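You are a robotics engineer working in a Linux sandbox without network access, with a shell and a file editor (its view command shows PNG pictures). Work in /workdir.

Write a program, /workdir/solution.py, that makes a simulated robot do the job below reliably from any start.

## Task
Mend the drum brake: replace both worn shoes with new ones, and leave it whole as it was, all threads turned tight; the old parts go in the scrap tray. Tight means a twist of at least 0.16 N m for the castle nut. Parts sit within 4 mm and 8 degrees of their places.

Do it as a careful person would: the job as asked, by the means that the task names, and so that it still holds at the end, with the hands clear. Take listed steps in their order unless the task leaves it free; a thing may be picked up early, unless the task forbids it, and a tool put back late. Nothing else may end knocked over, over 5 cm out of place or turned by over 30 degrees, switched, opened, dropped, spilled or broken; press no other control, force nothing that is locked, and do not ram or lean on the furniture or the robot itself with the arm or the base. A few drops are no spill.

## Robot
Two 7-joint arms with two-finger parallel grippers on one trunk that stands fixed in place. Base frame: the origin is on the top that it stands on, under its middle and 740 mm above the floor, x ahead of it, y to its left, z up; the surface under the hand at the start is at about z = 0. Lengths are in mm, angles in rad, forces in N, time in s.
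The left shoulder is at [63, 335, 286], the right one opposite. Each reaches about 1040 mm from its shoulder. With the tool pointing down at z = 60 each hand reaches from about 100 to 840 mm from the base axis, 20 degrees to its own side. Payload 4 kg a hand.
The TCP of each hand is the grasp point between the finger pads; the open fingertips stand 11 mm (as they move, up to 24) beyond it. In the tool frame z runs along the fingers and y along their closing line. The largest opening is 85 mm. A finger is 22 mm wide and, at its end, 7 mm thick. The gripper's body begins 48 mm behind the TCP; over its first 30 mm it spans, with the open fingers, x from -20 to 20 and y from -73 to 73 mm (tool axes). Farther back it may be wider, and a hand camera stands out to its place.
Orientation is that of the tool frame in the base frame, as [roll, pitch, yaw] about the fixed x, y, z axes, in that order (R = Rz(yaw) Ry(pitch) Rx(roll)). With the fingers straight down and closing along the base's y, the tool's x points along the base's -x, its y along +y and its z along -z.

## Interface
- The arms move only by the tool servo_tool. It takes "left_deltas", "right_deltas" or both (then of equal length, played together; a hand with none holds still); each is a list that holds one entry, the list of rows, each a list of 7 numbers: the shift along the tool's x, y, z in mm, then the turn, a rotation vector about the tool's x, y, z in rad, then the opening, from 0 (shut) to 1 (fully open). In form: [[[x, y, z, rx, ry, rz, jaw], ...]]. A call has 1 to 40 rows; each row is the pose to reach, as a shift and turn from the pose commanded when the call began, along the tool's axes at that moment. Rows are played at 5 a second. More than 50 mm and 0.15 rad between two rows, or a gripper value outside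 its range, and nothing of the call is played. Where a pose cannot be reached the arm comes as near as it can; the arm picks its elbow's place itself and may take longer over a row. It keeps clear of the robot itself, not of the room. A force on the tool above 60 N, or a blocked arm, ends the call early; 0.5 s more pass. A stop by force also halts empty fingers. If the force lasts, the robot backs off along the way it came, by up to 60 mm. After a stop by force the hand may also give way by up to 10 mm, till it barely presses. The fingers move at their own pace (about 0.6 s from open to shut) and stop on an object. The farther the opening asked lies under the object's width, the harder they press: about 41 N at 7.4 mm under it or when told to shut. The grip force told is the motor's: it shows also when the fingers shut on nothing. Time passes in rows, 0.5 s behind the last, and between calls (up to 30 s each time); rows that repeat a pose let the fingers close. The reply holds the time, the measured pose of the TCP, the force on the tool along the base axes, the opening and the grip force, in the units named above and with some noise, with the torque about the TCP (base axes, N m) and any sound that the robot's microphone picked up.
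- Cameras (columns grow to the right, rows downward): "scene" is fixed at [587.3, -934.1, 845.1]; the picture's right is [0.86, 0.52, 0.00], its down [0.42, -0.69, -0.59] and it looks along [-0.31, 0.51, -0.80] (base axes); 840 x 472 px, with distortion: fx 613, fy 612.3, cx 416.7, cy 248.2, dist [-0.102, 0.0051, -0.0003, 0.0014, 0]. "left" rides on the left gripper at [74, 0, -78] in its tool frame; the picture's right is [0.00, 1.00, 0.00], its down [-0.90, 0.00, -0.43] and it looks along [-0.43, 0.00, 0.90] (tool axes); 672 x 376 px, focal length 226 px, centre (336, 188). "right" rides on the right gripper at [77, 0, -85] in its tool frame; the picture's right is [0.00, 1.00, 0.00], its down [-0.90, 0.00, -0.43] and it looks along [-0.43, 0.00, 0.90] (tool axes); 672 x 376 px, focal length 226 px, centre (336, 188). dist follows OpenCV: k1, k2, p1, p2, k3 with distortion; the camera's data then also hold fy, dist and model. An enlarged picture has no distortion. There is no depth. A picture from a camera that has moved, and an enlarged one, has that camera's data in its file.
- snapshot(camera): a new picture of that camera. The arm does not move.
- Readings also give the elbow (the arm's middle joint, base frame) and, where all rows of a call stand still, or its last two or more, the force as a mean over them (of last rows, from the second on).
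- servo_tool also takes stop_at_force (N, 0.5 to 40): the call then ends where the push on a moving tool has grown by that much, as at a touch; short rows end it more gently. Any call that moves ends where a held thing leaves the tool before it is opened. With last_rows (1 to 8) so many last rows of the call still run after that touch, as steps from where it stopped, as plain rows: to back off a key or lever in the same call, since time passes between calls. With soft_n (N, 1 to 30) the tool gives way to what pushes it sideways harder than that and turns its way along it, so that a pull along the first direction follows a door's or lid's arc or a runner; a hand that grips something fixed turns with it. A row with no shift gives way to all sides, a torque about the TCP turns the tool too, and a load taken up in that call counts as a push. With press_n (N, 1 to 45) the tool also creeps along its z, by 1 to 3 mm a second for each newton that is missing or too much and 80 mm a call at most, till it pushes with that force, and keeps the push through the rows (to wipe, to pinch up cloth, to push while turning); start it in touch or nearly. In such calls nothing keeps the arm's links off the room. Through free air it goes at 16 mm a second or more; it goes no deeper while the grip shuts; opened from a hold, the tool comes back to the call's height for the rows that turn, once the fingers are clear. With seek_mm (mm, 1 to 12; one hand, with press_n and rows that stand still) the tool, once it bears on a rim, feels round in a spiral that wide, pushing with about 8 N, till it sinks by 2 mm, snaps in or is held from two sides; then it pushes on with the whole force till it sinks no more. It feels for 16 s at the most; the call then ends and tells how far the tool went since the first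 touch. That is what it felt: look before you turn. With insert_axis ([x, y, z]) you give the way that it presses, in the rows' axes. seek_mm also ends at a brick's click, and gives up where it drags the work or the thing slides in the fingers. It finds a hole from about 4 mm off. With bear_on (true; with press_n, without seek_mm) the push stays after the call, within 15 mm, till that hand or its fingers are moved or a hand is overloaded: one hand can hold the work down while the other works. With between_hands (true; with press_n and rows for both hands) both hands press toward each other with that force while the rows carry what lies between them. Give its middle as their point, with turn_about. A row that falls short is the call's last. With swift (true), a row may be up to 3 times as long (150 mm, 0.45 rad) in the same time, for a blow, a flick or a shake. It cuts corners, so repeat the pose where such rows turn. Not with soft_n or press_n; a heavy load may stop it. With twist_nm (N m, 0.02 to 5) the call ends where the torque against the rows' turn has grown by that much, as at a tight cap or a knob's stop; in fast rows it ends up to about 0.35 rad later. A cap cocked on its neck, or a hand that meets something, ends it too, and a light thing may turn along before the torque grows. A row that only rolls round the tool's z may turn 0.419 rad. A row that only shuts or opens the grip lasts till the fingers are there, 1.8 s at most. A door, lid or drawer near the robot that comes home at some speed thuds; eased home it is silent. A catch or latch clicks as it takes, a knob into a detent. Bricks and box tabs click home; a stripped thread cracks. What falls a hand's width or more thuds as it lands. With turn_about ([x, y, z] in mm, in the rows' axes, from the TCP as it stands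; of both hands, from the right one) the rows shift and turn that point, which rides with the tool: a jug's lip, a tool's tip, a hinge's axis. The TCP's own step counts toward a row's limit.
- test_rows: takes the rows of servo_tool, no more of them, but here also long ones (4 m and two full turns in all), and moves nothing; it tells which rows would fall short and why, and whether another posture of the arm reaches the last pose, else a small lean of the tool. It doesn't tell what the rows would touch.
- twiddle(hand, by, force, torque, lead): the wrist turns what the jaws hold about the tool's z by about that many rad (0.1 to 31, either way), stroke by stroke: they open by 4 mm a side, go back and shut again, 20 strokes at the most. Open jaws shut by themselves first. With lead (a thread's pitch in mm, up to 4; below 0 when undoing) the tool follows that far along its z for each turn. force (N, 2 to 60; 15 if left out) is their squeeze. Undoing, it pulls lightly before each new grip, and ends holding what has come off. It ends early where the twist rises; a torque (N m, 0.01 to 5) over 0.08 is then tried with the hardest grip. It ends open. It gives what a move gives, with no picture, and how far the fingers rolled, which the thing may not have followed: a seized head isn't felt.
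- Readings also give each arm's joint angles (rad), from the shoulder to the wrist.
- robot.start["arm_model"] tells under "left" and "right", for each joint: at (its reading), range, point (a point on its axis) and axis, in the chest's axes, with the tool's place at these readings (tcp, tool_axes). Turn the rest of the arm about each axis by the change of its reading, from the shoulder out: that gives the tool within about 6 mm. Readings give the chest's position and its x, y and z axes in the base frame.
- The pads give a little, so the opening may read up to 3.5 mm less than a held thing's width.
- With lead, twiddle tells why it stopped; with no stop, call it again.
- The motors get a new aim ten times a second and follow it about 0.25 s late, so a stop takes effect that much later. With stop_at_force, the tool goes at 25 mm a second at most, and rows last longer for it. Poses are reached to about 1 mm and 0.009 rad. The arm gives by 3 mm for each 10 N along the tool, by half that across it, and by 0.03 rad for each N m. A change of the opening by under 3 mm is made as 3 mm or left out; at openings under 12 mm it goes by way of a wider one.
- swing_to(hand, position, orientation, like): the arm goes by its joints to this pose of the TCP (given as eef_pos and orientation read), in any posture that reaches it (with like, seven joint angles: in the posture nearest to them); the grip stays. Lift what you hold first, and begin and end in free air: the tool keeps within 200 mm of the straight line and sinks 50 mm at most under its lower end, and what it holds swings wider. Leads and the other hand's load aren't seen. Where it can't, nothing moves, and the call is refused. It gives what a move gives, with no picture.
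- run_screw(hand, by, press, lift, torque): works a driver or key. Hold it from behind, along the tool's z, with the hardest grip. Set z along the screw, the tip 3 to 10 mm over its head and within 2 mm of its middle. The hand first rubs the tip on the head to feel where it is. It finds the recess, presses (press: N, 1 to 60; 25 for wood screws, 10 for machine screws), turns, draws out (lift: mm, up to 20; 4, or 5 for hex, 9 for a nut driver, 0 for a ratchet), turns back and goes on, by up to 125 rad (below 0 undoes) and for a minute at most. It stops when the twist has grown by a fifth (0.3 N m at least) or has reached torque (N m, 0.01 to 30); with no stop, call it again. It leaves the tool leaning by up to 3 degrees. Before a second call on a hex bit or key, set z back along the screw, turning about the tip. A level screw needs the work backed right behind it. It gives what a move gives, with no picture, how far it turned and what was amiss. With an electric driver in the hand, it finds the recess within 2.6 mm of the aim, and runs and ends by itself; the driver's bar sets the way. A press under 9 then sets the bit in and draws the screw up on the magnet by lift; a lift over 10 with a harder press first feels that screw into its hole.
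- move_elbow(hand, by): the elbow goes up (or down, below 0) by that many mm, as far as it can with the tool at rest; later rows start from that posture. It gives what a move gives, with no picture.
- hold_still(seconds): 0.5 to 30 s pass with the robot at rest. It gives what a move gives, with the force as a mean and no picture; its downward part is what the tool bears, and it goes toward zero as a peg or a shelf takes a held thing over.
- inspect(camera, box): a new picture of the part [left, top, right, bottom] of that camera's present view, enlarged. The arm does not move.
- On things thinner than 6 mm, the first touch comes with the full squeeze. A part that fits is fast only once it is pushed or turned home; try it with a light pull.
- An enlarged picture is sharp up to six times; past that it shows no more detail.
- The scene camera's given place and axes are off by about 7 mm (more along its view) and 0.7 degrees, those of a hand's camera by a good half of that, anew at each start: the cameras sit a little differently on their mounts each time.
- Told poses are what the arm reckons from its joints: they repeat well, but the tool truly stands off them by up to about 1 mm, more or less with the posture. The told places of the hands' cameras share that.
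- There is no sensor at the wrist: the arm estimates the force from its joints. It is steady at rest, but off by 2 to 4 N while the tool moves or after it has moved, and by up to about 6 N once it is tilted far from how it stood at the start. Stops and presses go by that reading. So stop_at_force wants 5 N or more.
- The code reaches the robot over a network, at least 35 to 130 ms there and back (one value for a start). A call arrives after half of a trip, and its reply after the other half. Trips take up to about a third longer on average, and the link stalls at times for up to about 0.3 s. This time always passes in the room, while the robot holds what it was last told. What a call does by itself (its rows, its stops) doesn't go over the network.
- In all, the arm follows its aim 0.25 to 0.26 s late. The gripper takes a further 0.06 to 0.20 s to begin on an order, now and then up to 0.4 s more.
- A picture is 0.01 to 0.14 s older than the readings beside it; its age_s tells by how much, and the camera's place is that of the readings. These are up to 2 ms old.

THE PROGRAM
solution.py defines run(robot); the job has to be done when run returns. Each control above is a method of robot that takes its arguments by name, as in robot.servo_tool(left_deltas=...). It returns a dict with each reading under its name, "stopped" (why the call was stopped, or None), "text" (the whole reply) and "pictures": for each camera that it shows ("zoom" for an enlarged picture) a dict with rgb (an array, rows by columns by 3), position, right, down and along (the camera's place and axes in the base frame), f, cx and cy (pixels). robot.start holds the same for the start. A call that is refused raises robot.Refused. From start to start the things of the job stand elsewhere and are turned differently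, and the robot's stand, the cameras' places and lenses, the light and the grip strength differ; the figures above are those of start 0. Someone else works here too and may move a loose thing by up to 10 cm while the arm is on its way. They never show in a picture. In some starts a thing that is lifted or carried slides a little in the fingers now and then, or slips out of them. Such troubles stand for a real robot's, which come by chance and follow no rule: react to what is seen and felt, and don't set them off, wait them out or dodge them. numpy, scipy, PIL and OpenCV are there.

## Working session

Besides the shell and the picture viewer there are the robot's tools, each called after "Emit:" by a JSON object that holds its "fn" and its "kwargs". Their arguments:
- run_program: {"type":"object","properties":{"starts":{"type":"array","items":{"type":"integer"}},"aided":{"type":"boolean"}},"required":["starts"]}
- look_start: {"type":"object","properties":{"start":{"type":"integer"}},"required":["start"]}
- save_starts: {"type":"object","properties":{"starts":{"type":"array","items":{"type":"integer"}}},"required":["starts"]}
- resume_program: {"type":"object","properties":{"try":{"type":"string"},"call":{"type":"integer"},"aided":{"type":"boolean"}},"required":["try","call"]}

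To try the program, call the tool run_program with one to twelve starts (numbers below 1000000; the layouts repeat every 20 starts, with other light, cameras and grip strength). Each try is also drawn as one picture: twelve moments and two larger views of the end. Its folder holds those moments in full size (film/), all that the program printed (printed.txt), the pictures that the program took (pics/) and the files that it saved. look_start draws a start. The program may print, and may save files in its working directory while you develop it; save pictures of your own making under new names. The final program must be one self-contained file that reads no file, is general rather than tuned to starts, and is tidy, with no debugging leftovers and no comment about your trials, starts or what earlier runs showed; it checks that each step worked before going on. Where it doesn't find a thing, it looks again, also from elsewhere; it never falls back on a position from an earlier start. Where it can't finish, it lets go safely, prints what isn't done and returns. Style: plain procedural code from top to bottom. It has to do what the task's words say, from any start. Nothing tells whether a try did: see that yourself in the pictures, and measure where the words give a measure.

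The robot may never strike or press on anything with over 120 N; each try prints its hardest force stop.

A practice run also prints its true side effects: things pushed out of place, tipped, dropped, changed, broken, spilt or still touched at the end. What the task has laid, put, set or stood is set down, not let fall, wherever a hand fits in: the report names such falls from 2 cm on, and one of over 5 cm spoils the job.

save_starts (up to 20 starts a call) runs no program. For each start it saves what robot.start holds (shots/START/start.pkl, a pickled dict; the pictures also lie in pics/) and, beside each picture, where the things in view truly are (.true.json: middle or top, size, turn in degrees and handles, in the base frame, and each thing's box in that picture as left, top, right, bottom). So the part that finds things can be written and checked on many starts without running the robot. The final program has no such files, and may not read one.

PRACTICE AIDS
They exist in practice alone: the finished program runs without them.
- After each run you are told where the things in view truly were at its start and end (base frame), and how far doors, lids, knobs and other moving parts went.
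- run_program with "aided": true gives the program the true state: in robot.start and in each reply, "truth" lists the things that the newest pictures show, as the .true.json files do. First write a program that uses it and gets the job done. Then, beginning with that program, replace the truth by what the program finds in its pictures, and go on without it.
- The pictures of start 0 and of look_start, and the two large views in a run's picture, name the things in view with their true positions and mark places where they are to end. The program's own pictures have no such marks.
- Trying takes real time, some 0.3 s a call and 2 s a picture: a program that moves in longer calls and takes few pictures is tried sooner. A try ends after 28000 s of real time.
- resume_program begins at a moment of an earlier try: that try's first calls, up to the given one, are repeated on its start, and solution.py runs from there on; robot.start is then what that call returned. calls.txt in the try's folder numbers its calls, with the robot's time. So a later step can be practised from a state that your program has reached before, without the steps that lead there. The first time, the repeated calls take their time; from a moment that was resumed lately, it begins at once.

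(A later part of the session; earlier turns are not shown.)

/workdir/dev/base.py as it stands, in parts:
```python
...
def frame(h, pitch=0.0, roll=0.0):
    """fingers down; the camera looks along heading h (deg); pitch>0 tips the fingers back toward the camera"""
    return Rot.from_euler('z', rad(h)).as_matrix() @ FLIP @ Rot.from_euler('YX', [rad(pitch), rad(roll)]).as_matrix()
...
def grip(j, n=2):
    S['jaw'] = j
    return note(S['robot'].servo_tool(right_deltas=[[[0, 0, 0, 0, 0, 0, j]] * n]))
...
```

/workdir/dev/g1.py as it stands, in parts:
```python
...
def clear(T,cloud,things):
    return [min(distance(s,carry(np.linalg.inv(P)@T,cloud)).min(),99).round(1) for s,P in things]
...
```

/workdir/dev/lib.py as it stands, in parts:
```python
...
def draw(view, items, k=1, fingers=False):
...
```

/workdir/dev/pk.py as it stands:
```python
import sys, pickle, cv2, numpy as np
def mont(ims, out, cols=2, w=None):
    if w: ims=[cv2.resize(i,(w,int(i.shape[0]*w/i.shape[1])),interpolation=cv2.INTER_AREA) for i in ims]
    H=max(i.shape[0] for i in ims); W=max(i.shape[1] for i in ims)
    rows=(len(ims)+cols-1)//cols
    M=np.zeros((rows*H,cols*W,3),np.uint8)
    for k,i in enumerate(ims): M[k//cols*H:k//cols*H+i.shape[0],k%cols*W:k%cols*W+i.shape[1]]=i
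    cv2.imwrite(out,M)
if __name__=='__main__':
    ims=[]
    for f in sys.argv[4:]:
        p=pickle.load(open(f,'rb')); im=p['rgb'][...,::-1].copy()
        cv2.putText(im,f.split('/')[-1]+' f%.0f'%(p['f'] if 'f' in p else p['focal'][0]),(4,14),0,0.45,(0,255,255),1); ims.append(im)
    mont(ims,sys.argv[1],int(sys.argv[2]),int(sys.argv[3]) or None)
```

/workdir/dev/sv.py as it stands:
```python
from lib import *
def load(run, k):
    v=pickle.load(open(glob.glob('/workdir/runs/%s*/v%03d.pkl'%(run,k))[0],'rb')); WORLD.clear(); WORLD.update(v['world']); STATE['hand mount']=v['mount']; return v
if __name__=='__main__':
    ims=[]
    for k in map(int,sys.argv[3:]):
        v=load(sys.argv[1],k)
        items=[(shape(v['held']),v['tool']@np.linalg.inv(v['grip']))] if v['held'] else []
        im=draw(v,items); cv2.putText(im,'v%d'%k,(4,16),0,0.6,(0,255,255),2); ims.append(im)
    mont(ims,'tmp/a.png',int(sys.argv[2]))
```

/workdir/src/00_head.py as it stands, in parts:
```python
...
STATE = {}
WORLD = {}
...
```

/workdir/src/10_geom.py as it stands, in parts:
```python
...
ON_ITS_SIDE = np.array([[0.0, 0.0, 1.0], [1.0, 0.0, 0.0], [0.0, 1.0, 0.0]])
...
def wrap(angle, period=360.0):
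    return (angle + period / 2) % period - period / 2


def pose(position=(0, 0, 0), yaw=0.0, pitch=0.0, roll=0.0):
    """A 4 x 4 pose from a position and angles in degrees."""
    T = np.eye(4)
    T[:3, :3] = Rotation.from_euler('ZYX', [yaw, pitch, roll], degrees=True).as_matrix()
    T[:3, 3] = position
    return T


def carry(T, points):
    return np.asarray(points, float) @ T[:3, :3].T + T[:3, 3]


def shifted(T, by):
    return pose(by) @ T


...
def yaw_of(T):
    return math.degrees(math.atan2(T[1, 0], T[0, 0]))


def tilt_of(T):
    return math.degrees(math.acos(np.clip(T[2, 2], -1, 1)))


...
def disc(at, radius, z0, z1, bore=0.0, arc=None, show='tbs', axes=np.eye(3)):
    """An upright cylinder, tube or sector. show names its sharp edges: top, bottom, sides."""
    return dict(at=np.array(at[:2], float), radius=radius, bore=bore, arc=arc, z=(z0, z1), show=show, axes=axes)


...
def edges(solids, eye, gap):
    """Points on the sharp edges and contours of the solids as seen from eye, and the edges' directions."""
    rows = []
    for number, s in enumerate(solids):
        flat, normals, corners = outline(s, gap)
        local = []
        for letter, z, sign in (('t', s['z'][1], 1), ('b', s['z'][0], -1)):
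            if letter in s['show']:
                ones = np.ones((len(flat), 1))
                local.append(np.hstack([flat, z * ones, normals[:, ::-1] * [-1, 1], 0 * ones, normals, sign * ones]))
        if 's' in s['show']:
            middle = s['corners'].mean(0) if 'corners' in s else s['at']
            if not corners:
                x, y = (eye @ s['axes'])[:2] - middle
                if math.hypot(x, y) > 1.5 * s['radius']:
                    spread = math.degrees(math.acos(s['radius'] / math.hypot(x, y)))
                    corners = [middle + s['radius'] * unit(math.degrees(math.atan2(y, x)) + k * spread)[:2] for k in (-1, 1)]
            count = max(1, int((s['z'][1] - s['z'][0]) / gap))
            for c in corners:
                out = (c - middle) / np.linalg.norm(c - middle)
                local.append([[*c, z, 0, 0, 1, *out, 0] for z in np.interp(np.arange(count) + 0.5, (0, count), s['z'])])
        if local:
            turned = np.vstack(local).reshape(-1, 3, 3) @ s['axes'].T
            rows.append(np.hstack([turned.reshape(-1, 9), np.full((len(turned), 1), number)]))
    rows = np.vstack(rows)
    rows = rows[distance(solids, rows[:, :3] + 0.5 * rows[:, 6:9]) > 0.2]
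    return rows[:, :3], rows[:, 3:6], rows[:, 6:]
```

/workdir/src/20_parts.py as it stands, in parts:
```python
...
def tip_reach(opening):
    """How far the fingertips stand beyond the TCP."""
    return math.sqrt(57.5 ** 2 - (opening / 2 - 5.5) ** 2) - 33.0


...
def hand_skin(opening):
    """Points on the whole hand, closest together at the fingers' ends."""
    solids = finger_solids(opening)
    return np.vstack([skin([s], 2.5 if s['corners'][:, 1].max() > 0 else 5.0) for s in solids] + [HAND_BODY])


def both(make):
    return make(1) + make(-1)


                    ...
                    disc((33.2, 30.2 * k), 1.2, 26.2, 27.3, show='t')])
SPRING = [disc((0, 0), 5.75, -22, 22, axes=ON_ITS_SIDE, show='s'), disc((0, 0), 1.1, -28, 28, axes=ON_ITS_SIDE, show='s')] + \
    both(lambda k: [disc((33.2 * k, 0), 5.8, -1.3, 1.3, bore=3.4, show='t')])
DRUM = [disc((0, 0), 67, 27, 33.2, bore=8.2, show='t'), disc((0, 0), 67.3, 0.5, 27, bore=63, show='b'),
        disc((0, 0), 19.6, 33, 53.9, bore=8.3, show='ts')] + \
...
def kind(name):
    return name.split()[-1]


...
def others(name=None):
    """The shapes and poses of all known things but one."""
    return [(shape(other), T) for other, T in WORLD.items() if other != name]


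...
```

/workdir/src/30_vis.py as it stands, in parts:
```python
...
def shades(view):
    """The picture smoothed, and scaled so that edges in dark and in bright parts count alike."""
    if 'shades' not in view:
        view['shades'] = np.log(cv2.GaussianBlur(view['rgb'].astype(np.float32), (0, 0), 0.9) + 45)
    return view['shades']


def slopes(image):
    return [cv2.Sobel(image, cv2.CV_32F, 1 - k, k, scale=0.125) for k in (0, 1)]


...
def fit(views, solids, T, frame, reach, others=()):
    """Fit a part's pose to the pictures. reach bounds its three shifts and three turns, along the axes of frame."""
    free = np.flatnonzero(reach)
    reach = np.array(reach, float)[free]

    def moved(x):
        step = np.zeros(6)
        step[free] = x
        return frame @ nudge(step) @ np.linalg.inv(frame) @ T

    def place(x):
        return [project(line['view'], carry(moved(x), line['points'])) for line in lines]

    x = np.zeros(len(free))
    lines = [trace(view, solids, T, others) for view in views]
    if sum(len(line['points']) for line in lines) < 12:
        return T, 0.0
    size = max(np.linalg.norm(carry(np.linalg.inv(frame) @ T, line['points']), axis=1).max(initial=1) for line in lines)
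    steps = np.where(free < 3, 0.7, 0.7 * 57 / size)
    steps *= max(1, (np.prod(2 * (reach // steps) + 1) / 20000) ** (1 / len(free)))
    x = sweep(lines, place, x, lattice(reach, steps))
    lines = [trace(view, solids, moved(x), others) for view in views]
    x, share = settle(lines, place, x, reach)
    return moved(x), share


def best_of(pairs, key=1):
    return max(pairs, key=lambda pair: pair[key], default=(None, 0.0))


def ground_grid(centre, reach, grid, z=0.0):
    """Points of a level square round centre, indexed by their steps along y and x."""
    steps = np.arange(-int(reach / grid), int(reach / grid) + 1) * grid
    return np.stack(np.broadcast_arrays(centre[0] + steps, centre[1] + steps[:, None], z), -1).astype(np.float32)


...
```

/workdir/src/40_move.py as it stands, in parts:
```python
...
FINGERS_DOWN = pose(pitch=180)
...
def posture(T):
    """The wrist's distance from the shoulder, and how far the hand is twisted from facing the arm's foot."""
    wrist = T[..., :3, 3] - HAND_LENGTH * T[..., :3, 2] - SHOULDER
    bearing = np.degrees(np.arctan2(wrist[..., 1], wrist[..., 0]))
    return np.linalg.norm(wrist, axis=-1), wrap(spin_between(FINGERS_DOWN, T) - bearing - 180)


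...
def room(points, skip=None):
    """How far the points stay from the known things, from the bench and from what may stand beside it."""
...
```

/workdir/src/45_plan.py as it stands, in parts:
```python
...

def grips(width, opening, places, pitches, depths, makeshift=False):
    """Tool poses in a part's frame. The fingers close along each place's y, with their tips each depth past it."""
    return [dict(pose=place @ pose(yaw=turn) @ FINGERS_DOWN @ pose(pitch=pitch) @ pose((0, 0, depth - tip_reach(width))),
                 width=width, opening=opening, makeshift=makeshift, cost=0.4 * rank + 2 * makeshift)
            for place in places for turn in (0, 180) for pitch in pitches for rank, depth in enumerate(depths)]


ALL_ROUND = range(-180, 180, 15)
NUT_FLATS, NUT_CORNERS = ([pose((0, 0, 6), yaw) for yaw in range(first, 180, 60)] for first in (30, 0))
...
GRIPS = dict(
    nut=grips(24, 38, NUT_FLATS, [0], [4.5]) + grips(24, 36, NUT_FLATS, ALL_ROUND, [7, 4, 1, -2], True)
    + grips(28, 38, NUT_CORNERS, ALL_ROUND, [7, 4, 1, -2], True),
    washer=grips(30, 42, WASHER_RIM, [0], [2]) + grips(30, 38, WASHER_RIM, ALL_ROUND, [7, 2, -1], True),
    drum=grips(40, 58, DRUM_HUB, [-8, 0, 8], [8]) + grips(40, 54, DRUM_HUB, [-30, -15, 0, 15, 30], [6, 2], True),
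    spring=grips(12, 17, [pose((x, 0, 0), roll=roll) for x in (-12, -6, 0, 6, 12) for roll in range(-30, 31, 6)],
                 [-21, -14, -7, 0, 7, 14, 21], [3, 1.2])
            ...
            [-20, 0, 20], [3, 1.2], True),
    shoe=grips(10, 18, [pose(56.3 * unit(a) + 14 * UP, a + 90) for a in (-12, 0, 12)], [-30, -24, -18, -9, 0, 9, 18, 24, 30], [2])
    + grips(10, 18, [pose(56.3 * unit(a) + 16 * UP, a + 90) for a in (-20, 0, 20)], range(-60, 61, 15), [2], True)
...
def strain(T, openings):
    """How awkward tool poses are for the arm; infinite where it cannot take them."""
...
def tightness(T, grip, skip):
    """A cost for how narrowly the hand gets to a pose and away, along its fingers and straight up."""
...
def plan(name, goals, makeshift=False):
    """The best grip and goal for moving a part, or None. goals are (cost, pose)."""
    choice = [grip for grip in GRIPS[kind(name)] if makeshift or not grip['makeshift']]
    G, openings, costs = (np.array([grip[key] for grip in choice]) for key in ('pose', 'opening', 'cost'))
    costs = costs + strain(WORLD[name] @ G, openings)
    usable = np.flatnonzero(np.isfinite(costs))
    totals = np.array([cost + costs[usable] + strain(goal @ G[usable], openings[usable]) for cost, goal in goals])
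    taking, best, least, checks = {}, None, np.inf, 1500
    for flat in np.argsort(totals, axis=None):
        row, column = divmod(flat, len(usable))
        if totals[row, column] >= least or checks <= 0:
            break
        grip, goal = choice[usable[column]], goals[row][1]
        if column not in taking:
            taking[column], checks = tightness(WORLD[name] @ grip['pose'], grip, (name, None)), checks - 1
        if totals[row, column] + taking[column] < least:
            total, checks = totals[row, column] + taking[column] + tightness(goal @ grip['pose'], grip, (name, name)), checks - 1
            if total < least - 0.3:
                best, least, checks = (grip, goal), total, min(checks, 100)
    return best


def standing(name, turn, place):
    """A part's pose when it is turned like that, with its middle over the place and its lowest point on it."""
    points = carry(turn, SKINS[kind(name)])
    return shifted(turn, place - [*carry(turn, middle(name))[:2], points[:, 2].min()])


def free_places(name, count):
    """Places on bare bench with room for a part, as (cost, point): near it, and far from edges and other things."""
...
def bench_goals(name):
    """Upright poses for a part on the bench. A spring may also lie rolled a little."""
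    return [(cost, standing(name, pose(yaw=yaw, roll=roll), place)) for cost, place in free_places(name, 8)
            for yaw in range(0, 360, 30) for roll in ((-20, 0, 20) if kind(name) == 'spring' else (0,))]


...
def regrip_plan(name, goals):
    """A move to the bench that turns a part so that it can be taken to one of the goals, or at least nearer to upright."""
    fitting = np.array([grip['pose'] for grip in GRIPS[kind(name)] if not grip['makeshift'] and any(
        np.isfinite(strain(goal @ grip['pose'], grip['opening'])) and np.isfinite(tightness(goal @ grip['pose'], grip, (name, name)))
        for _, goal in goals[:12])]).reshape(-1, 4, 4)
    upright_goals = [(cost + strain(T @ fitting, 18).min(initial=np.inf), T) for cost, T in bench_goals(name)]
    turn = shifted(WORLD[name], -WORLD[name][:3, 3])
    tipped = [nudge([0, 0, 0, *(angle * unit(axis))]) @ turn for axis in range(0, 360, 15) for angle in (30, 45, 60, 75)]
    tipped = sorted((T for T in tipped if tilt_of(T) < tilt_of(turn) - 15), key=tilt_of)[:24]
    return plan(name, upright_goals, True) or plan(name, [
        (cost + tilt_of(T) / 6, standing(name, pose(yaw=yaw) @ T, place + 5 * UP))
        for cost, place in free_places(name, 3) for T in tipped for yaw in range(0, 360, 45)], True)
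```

View /workdir/tmp/a.png

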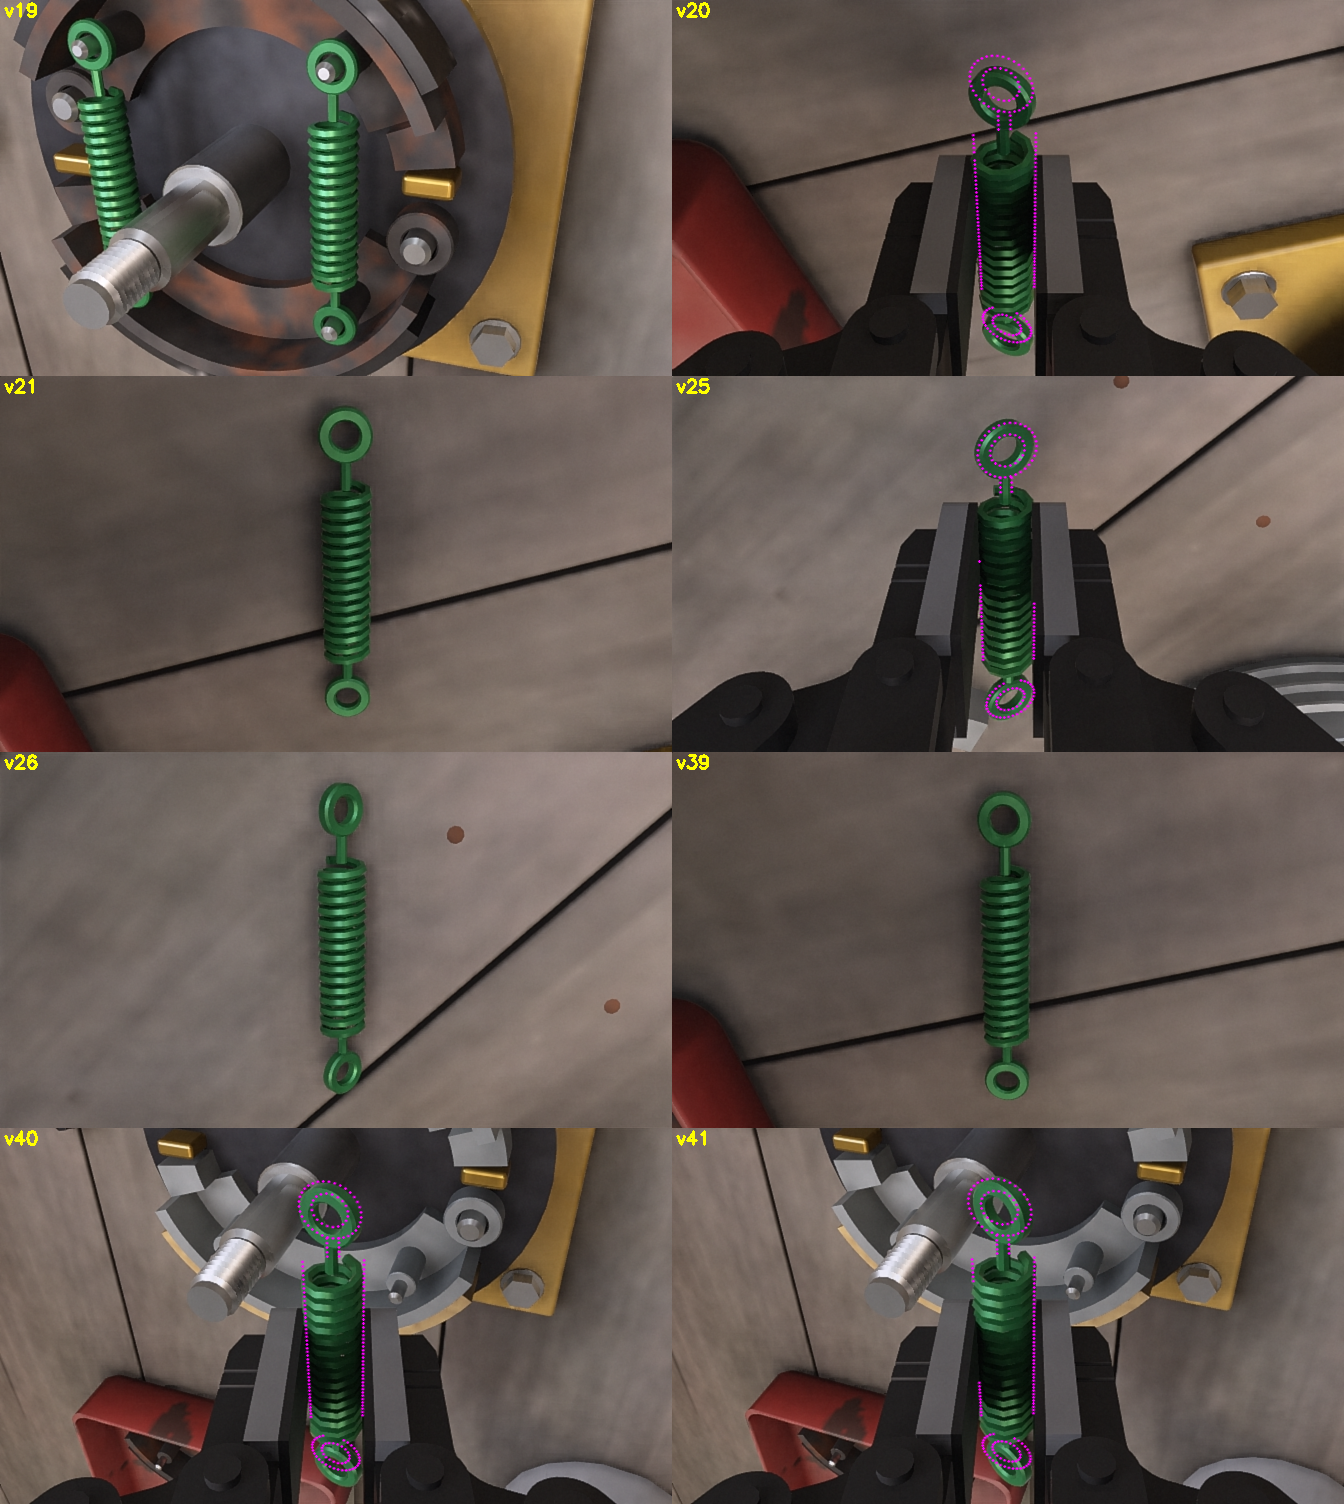

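```bash
cd /workdir && cat > dev/u1.py <<'EOF'
from sv import *
def green(v):
    s=shades(dict(rgb=v['rgb'])); return (2*s[...,1]-s[...,0]-s[...,2])
ims=[]
for k in (19,20,25,26,39,40,42,45):
    v=load('018',k); g=green(v); ims.append(np.dstack([np.clip(g*250+60,0,255).astype(np.uint8)]*3))
    print(k,[t for t in v['truth'] if 'spring' in t['name']])
mont(ims,'tmp/a.png',2)
EOF
python3 dev/u1.py | cut -c1-420
```

```text
19 [{'name': 'green return spring', 'centre': [276.0, -417.0, 66.0], 'size': [78.0, 12.0, 12.0], 'yaw': -45.0, 'tilt': 0, 'foot_top_z': [60.0, 72.0]}, {'name': 'green return spring', 'centre': [318.0, -375.0, 66.0], 'size': [78.0, 12.0, 12.0], 'yaw': -45.0, 'tilt': 0, 'foot_top_z': [60.0, 72.0]}]
20 [{'name': 'green return spring', 'centre': [321.0, -204.0, 50.0], 'size': [78.0, 12.0, 12.0], 'yaw': 30.0, 'tilt': 24, 'foot_top_z': [42.0, 58.0]}]
25 [{'name': 'green return spring', 'centre': [573.0, -433.0, 46.0], 'size': [78.0, 12.0, 12.0], 'yaw': 0.0, 'tilt': 31, 'foot_top_z': [38.0, 54.0]}, {'name': 'black spring plate', 'centre': [651.0, -870.0, 28.0], 'size': [112.0, 104.0, 3.0], 'yaw': -37.0, 'tilt': 0, 'foot_top_z': [26.0, 29.0]}]
26 [{'name': 'green return spring', 'centre': [574.0, -433.0, 6.0], 'size': [78.0, 12.0, 12.0], 'yaw': 0.0, 'tilt': 45, 'foot_top_z': [-2.0, 14.0]}]
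39 [{'name': 'green return spring', 'centre': [324.0, -204.0, 6.0], 'size': [78.0, 12.0, 12.0], 'yaw': 30.0, 'tilt': 0, 'foot_top_z': [0.0, 12.0]}]
40 [{'name': 'green return spring', 'centre': [274.0, -418.0, 130.0], 'size': [78.0, 12.0, 12.0], 'yaw': -44.0, 'tilt': 13, 'foot_top_z': [122.0, 137.0]}]
42 [{'name': 'green return spring', 'centre': [277.0, -421.0, 132.0], 'size': [78.0, 12.0, 12.0], 'yaw': -45.0, 'tilt': 23, 'foot_top_z': [124.0, 140.0]}]
45 [{'name': 'green return spring', 'centre': [276.0, -421.0, 133.0], 'size': [78.0, 12.0, 12.0], 'yaw': -44.0, 'tilt': 25, 'foot_top_z': [125.0, 140.0]}]
```

View /workdir/tmp/a.png

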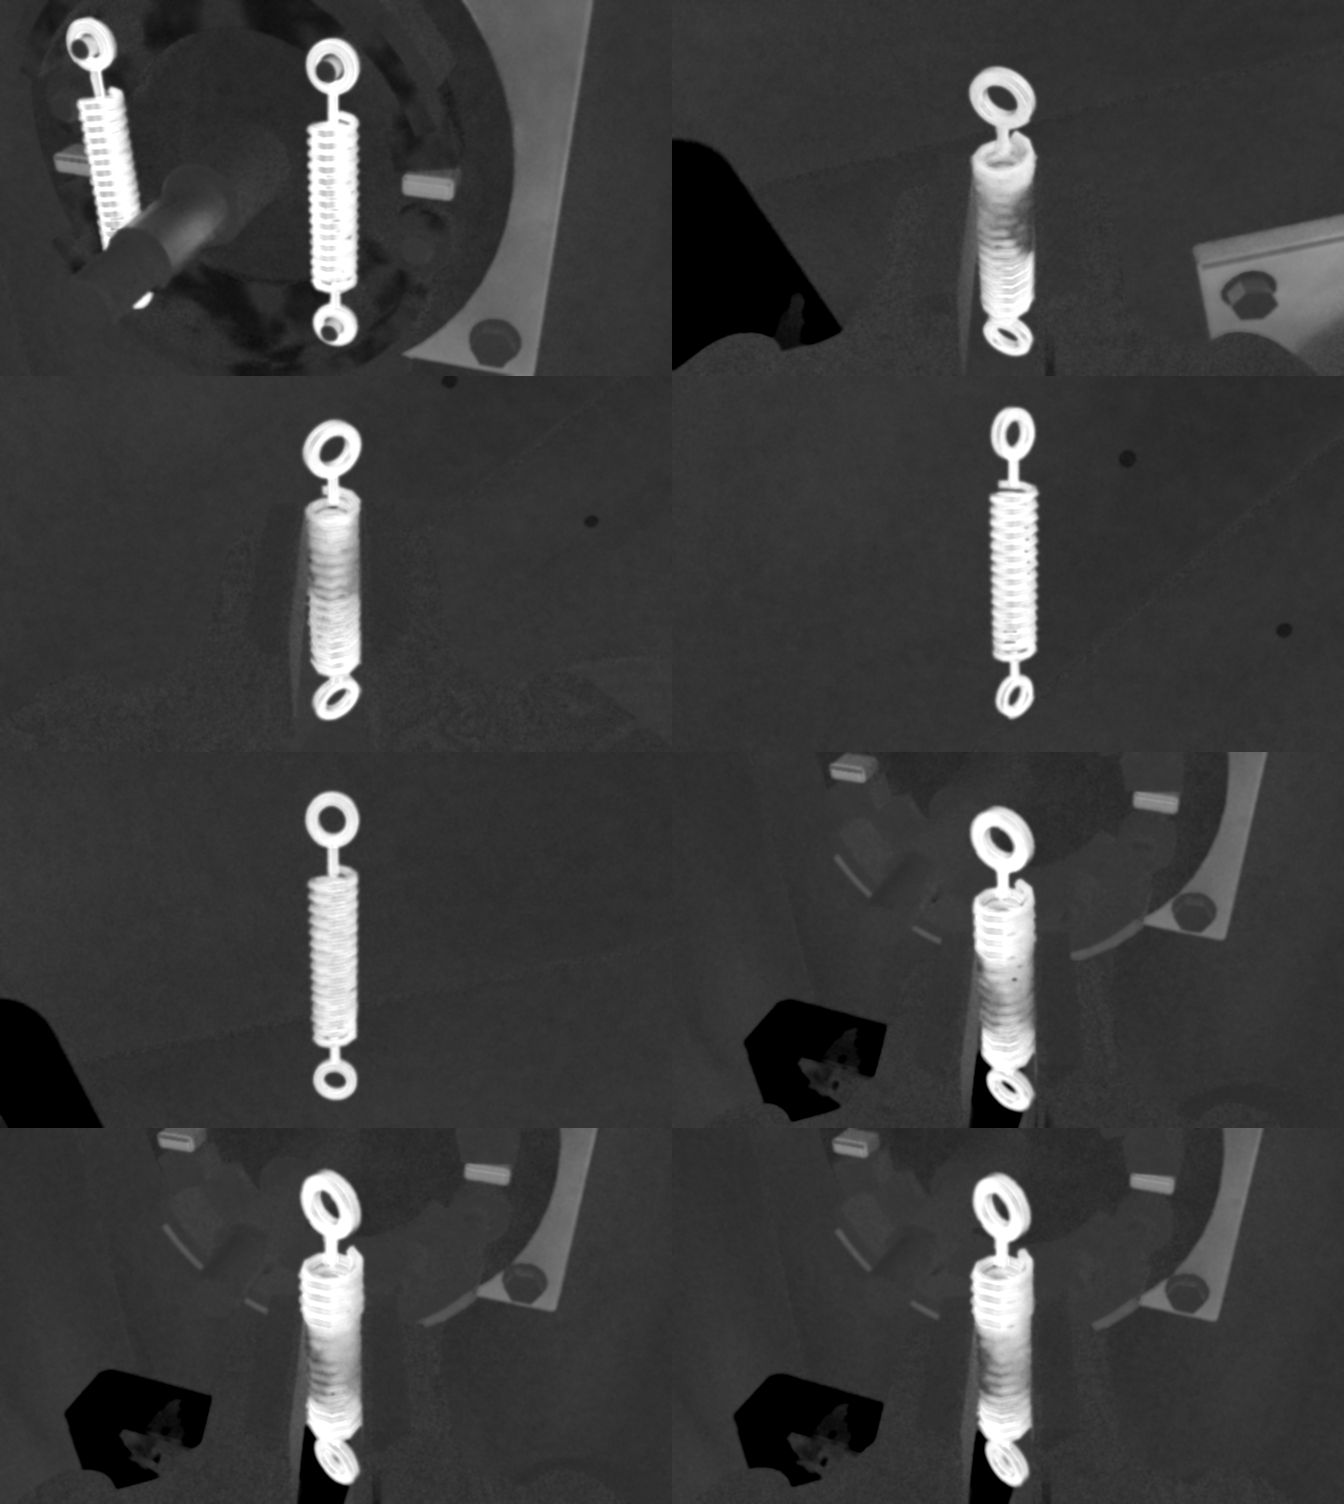

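```bash
cd /workdir && python3 - <<'EOF'
import re
s=open('src/10_geom.py').read()
s=s.replace("""        local = []
        for letter, z, sign in (('t', s['z'][1], 1), ('b', s['z'][0], -1)):
            if letter in s['show']:
                ones = np.ones((len(flat), 1))
                local.append(np.hstack([flat, z * ones, normals[:, ::-1] * [-1, 1], 0 * ones, normals, sign * ones]))
""","""        local, seen_from, ones = [], eye @ s['axes'], np.ones((len(flat), 1))
        for letter, z, sign in (('t', s['z'][1], 1), ('b', s['z'][0], -1)):
            rim = np.hstack([flat, z * ones, normals[:, ::-1] * [-1, 1], 0 * ones, normals, sign * ones])
            if letter in s['show']:
                local.append(rim)
            elif 'c' in s['show']:
                local.append(rim[((seen_from[:2] - flat) * normals).sum(1) * sign * (seen_from[2] - z) < 0])
""").replace("x, y = (eye @ s['axes'])[:2] - middle","x, y = seen_from[:2] - middle")
s=s.replace("show names its sharp edges: top, bottom, sides.","show names the edges that are traced: top, bottom, sides, contour.")
open('src/10_geom.py','w').write(s)
s=open('src/30_vis.py').read()
s=s.replace('''def slopes(image):''','''def suited(views, solids):
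    """The pictures as they best show a part: a spring is told from everything else by being green."""
    if solids is not SPRING:
        return views
    return [dict(view, shades=0.6 * np.clip((shades(view)[..., 1:2] - shades(view)[..., ::2]).min(-1, keepdims=True), 0.08, 0.4))
            for view in views]


def slopes(image):''')
s=s.replace("""    free = np.flatnonzero(reach)
""","""    views, free = suited(views, solids), np.flatnonzero(reach)
""")
open('src/30_vis.py','w').write(s)
EOF
cat > dev/u2.py <<'EOF'
from sv import *
import lib
def true_pose(v,near):
    t=min([t for t in v['truth'] if 'return spring' in t['name']],key=lambda t:np.linalg.norm(near-t['centre'])); return t
def setspring(R=5.8,B=3.4,H=1.3,E=33.2,C=5.75):
    SPRING[:]=[disc((0, 0), C, -22, 22, axes=ON_ITS_SIDE, show='s'), disc((0, 0), 1.1, -28, 28, axes=ON_ITS_SIDE, show='s')] + \
    both(lambda k: [disc((E * k, 0), R, -H, H, bore=B, show='c')])
KS=(19,20,21,22,25,26,39,40,41,42,45,46)
V={}
for k in KS:
    v=load('018',k); name=v['held'] or ('second spring' if k in (22,26) else 'first spring')
    T=v['tool']@np.linalg.inv(v['grip']) if v['held'] else WORLD[name]
    t=true_pose(v,T[:3,3]); T=shifted(T,t['centre']-T[:3,3]); V[k]=[v,T,t,others(name) if k in (19,22,46) else []]
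def run_all(show=False,first=False):
    Q=[];ims=[]
    for k,(v,T,t,O) in V.items():
        STATE['hand mount']=v['mount']
        if first:
            T,q=best_of(fit([v],SPRING,T@pose(roll=r),T,(2,2,0,0,0,2),O) for r in range(-30,31,10))
        T,q=fit([v],SPRING,T,T,(1.5,1.5,3,8,3,1.5),O); Q.append(q)
        if first: V[k][1]=T
        if show:
            print(k,'q %.2f'%q,(T[:3,3]-t['centre']).round(1),'yaw %.1f'%wrap(yaw_of(T)-t['yaw'],180),'tilt %.1f'%tilt_of(T),t['tilt'],'pitch %.1f'%np.degrees(T[2,0]))
            ims.append(draw(v,[(SPRING,T)]))
    if show: mont(ims,'tmp/a.png',3)
    return np.mean(Q)
if __name__=='__main__':
    setspring(); run_all(True,True)
    for key,vals in dict(R=(5.6,5.8,6.0,6.2),B=(3.0,3.2,3.4,3.6),H=(0.8,1.0,1.3,1.6),C=(5.4,5.6,5.75,6.0)).items():
        print(key,[(x,round(float((setspring(**{key:x}),run_all())[1]),3)) for x in vals])
EOF
python3 dev/u2.py
```

```text
19 q 0.61 [-0.4  0.9 -1.4] yaw 0.4 tilt 8.4 0 pitch 1.0
20 q 0.40 [-1.8 -0.8 -2.1] yaw -0.4 tilt 29.2 24 pitch -0.7
21 q 0.51 [-0.6 -0.8 -3.6] yaw -0.3 tilt 8.5 0 pitch 1.4
22 q 0.57 [-0.3  0.1 -0.9] yaw -0.5 tilt 9.4 0 pitch -1.3
25 q 0.44 [-1.8  0.4 -2.1] yaw 0.1 tilt 35.7 31 pitch -0.5
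26 q 0.55 [-0.2 -0.5 -2.3] yaw 0.5 tilt 49.3 45 pitch -1.6
39 q 0.50 [-0.8 -0.4 -4. ] yaw 0.1 tilt 8.1 0 pitch 2.3
40 q 0.50 [-0.   0.7 -0.7] yaw -0.4 tilt 16.0 13 pitch 0.9
41 q 0.61 [-0.4  1.5 -1.5] yaw 0.0 tilt 25.1 23 pitch 0.7
42 q 0.54 [-0.1  1.4 -0.2] yaw 0.4 tilt 25.7 23 pitch 0.4
45 q 0.58 [-0.1  0.7 -0.7] yaw 0.3 tilt 27.8 25 pitch 0.0
46 q 0.47 [-0.7  2.8 -3.2] yaw 3.1 tilt 3.6 7 pitch 3.0
R [(5.6, 0.559), (5.8, 0.561), (6.0, 0.52), (6.2, 0.471)]
B [(3.0, 0.507), (3.2, 0.548), (3.4, 0.561), (3.6, 0.562)]
H [(0.8, 0.51), (1.0, 0.547), (1.3, 0.561), (1.6, 0.507)]
C [(5.4, 0.562), (5.6, 0.591), (5.75, 0.561), (6.0, 0.495)]
```

```bash
cd /workdir && cat > dev/u3.py <<'EOF'
from u2 import *
setspring(R=6,B=3.4,H=1.3,E=33,C=5.6)
ims=[]
for k in (39,21,40):
    v,T,t,O=V[k]; STATE['hand mount']=v['mount']
    T=pose(t['centre'],yaw_of(T)) if k!=40 else T@pose(roll=0)
    T,q=fit([v],SPRING,T,pose(T[:3,3],yaw_of(T)),(2,2,0,20*(k==40),0,2),O); print(q,T[:3,3]-t['centre'],tilt_of(T))
    g=suited([v],SPRING)[0]['shades']; v2=dict(v,rgb=np.dstack([np.clip(g*900,0,255).astype(np.uint8)]*3))
    for vv in (v,v2):
        im=draw(vv,[(SPRING,T)],k=4); ims.append(im[:,4*296:4*376])
cv2.imwrite('tmp/a.png',np.hstack(ims))
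EOF
python3 dev/u3.py
```

```text
0.41827998759725776 [ 0.28000795 -0.27873865  0.        ] 0.0
0.3936728061610213 [ 0.16819706 -0.37799617  0.        ] 8.537736462515939e-07
0.41772056527335977 [ 0.22189992 -0.05161293  0.        ] 19.091839989711758
```

View /workdir/tmp/a.png

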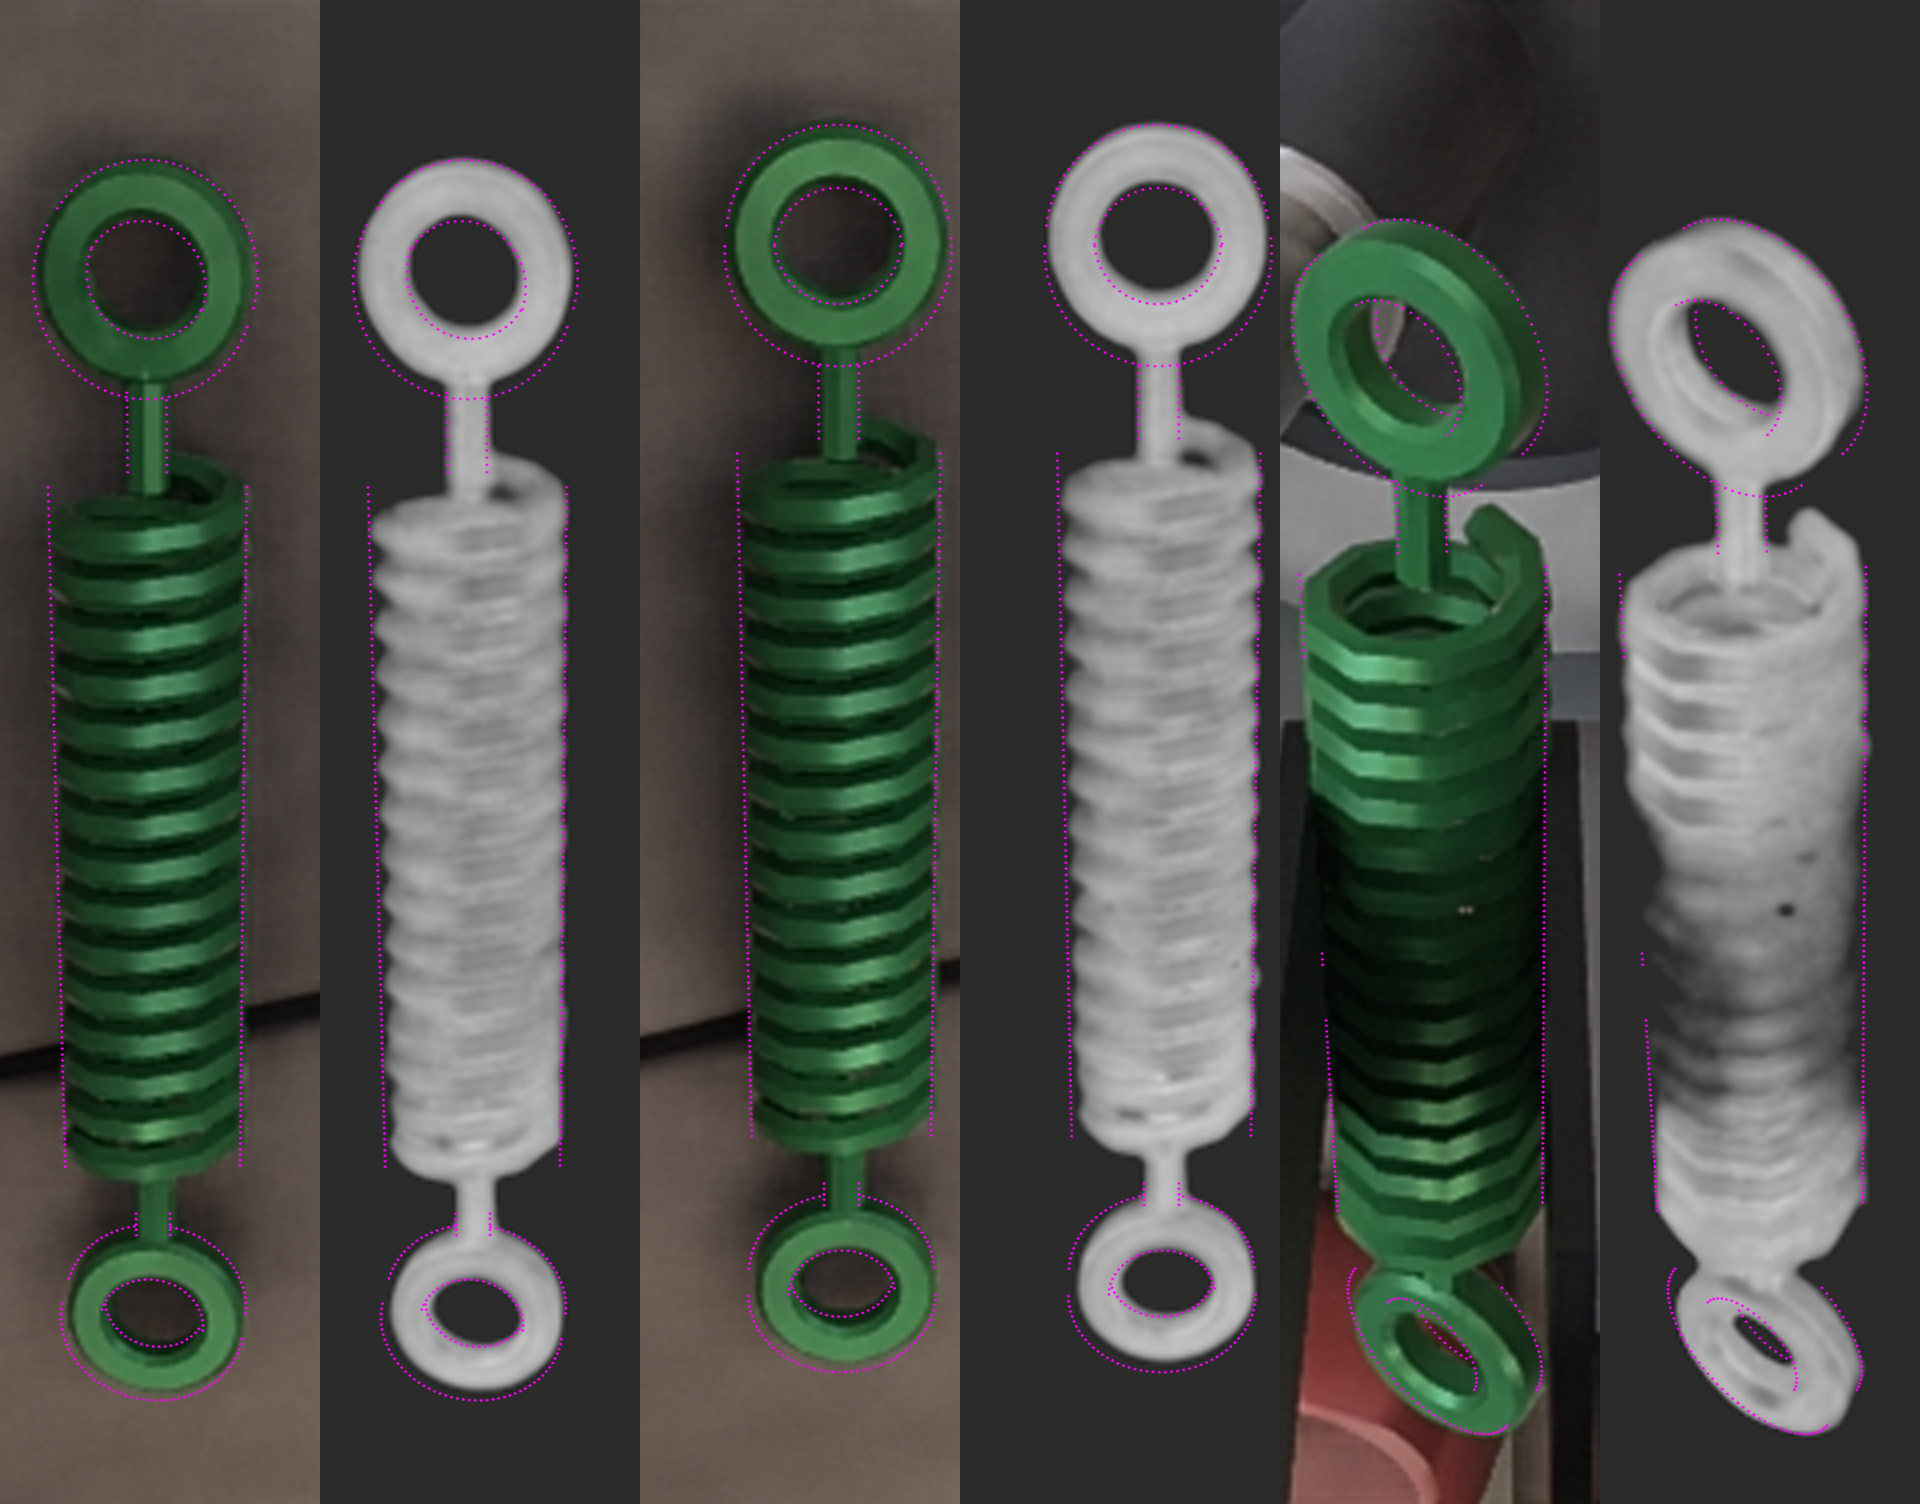

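```bash
cd /workdir && sed -i 's/0.6 \* np.clip((shades(view)\[..., 1:2\] - shades(view)\[..., ::2\]).min(-1, keepdims=True), 0.08, 0.4)/np.clip((shades(view)[..., 1:2] - shades(view)[..., ::2]).min(-1, keepdims=True), 0, 0.3)/' src/30_vis.py && cat > dev/u4.py <<'EOF'
from u2 import *
P=dict(R=5.6,B=3.3,H=1.2,E=33.1,C=5.5); setspring(**P)
del V[46]
for k,(v,T,t,O) in V.items():
    STATE['hand mount']=v['mount']
    if not v['held']:
        T=best_of(fit([v],SPRING,pose(t['centre'],yaw_of(T),0,r*t['tilt']),pose(t['centre'],yaw_of(T)),(2,2,0,0,0,2),O) for r in (1,-1))[0]
    else:
        T=best_of(fit([v],SPRING,pose(t['centre'],yaw_of(T),0,r*t['tilt']),pose(t['centre'],yaw_of(T)),(2,2,1,0,1,2),O) for r in (1,-1))[0]
    V[k][1]=T
def score():
    Q=[]
    for k,(v,T,t,O) in V.items():
        STATE['hand mount']=v['mount']
        Q.append(fit([v],SPRING,T,pose(T[:3,3],yaw_of(T)),(0.6,0.6,0.6*bool(v['held']),0,0,0.6),O)[1])
    return np.mean(Q)
for it in range(2):
    for key in P:
        r=[]
        for d in (-0.2,-0.1,0,0.1,0.2):
            setspring(**{**P,key:P[key]+d}); r.append((score(),P[key]+d))
        P[key]=round(max(r)[1],2); print(key,[(round(b,2),round(float(a),3)) for a,b in r])
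setspring(**P); run_all(True,True)
EOF
python3 dev/u4.py
```

```text
R [(5.4, 0.66), (5.5, 0.698), (5.6, 0.734), (5.7, 0.747), (5.8, 0.732)]
B [(3.1, 0.77), (3.2, 0.765), (3.3, 0.747), (3.4, 0.718), (3.5, 0.685)]
H [(1.0, 0.741), (1.1, 0.764), (1.2, 0.77), (1.3, 0.75), (1.4, 0.714)]
E [(32.9, 0.732), (33.0, 0.761), (33.1, 0.77), (33.2, 0.779), (33.3, 0.763)]
C [(5.3, 0.701), (5.4, 0.753), (5.5, 0.779), (5.6, 0.774), (5.7, 0.755)]
R [(5.5, 0.718), (5.6, 0.758), (5.7, 0.779), (5.8, 0.745), (5.9, 0.701)]
B [(2.9, 0.745), (3.0, 0.766), (3.1, 0.779), (3.2, 0.775), (3.3, 0.752)]
H [(1.0, 0.743), (1.1, 0.77), (1.2, 0.779), (1.3, 0.739), (1.4, 0.7)]
E [(33.0, 0.761), (33.1, 0.77), (33.2, 0.779), (33.3, 0.763), (33.4, 0.734)]
C [(5.3, 0.701), (5.4, 0.753), (5.5, 0.779), (5.6, 0.774), (5.7, 0.755)]
19 q 0.78 [-0.3 -0.4  1.1] yaw -0.1 tilt 0.5 0 pitch -0.3
20 q 0.61 [-1.3 -0.7 -1.5] yaw 0.1 tilt 25.3 24 pitch -0.2
21 q 0.88 [ 0.6 -0.3  0.2] yaw 0.0 tilt 1.3 0 pitch -0.6
22 q 0.80 [0.3 0.1 1. ] yaw 0.1 tilt 0.8 0 pitch 0.5
25 q 0.84 [-1.2  0.5 -1.2] yaw -0.1 tilt 31.1 31 pitch -0.5
26 q 0.88 [ 0.3 -0.5 -0.5] yaw 0.4 tilt 45.8 45 pitch -0.5
39 q 0.88 [ 0.6 -0.3 -0.2] yaw 0.1 tilt 1.5 0 pitch -0.2
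40 q 0.75 [ 0.6 -1.1  1.2] yaw -0.7 tilt 13.1 13 pitch 0.0
41 q 0.73 [ 0.4 -0.5  0.7] yaw -0.3 tilt 22.8 23 pitch -0.4
42 q 0.71 [ 0.5 -0.   1.4] yaw 0.2 tilt 22.7 23 pitch -0.2
45 q 0.73 [ 0.3 -0.3  0.6] yaw 0.1 tilt 24.5 25 pitch -0.4
```

```bash
cd /workdir
python3 - <<'EOF'
s=open('src/20_parts.py').read()
a=s.index("SPRING = ["); b=s.index("DRUM = [")
s=s[:a]+"""SPRING = [disc((0, 0), 5.55, -22, 22, axes=ON_ITS_SIDE, show='s'), disc((0, 0), 1.1, -28, 28, axes=ON_ITS_SIDE, show='s')] + \\
    both(lambda k: [disc((33.2 * k, 0), 5.7, -1.2, 1.2, bore=3.1, show='c')])
"""+s[b:]
open('src/20_parts.py','w').write(s)

s=open('src/45_plan.py').read()
a=s.index("def grips("); b=s.index("ALL_ROUND =")
s=s[:a]+'''def grips(width, opening, places, pitches, depths, makeshift=False, rolls=(0,)):
    """Tool poses in a part's frame. The fingers close along each place's y, with their tips each depth past it.

    A part that is taken with a roll about its x turns by that much between the closing fingers.
    """
    held = [(place @ pose(yaw=turn) @ FINGERS_DOWN @ pose(pitch=pitch) @ pose((0, 0, depth - tip_reach(width))), 0.4 * rank)
            for place in places for turn in (0, 180) for pitch in pitches for rank, depth in enumerate(depths)]
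    return [dict(pose=pose(roll=roll) @ T, held=T, width=width, opening=opening, makeshift=makeshift, cost=cost + 2 * makeshift)
            for T, cost in held for roll in rolls]


'''+s[b:]
a=s.index("    spring=grips("); b=s.index("    shoe=grips(")
s=s[:a]+'''    spring=grips(12, 16, [pose((x, 0, 0)) for x in (-12, -9, 0, 9, 12)], [-18, -14, 0, 14, 18], [1.6], rolls=(-12, 0, 12))
    + grips(12, 16, [pose((x, 0, 0), roll=roll) for x in (-16, -8, 0, 8, 16) for roll in range(-90, 91, 45)],
            [-30, -15, 0, 15, 30], [2, 0.5], True, (-15, 0, 15)),
'''+s[b:]
s=s.replace("""    G, openings, costs = (np.array([grip[key] for grip in choice]) for key in ('pose', 'opening', 'cost'))
    costs = costs + strain(WORLD[name] @ G, openings)""","""    taken, held, openings, costs = (np.array([grip[key] for grip in choice]) for key in ('pose', 'held', 'opening', 'cost'))
    costs = costs + strain(WORLD[name] @ taken, openings)""")
s=s.replace("strain(goal @ G[usable], openings[usable])","strain(goal @ held[usable], openings[usable])")
s=s.replace("tightness(goal @ grip['pose'], grip, (name, name)), checks - 1","tightness(goal @ grip['held'], grip, (name, name)), checks - 1")
s=s.replace('''    """Upright poses for a part on the bench. A spring may also lie rolled a little."""
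    return [(cost, standing(name, pose(yaw=yaw, roll=roll), place)) for cost, place in free_places(name, 8)
            for yaw in range(0, 360, 30) for roll in ((-20, 0, 20) if kind(name) == 'spring' else (0,))]''','''    """Upright poses for a part on the bench."""
    return [(cost, standing(name, pose(yaw=yaw), place)) for cost, place in free_places(name, 8) for yaw in range(0, 360, 30)]''')
s=s.replace("""    fitting = np.array([grip['pose'] for grip in GRIPS[kind(name)] if not grip['makeshift'] and any(
        np.isfinite(strain(goal @ grip['pose'], grip['opening'])) and np.isfinite(tightness(goal @ grip['pose'], grip, (name, name)))""","""    fitting = np.array([grip['pose'] for grip in GRIPS[kind(name)] if not grip['makeshift'] and any(
        np.isfinite(strain(goal @ grip['held'], grip['opening'])) and np.isfinite(tightness(goal @ grip['held'], grip, (name, name)))""")
open('src/45_plan.py','w').write(s)
EOF
cat > dev/u5.py <<'EOF'
from lib import *
def state(run,call):
    W,St=pickle.load(open(glob.glob('/workdir/runs/%s*/s%03d.pkl'%(run,call))[0],'rb')); WORLD.clear(); WORLD.update(W); STATE.update(St); STATE['map']=ground_grid(WORLD['brake'][:3,3],480,2.0)
def say(T): return '%s y%.0f t%.0f' % (T[:3, 3].round(0), yaw_of(T), tilt_of(T))
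def show(name,r):
    if r is None: return print(name,'NONE')
    g,goal=r; A,B=WORLD[name]@g['pose'],goal@g['held']
    print(name,say(goal),'G',g['pose'][:3,3].round(0),g['pose'][:3,2].round(2),'mk'*g['makeshift'],np.round(posture(A)),np.round(posture(B)),'tight %.1f %.1f'%(tightness(A,g,(name,None)),tightness(B,g,(name,name))),
      'room %.1f %.1f'%(room(carry(A,hand_skin(g['opening'])),name),room(carry(B,hand_skin(g['opening'])),name)))
if __name__=='__main__':
    state('018',72)
    for n in ('first spring','second spring'):
        H=WORLD[n]; r=plan(n,bench_goals(n)); show(n,r); WORLD[n]=r[1]
        r=plan(n,[(abs(roll)/12,H@pose(yaw=y,roll=roll)) for y in (0,180) for roll in (0,-6,6,-9,9,-12,12)]); show(n,r)
EOF
python3 dev/u5.py
```

```text
first spring NONETraceback (most recent call last):
  File "/workdir/dev/u5.py", line 13, in <module>
    H=WORLD[n]; r=plan(n,bench_goals(n)); show(n,r); WORLD[n]=r[1]
                                                              ~^^^
TypeError: 'NoneType' object is not subscriptable
```

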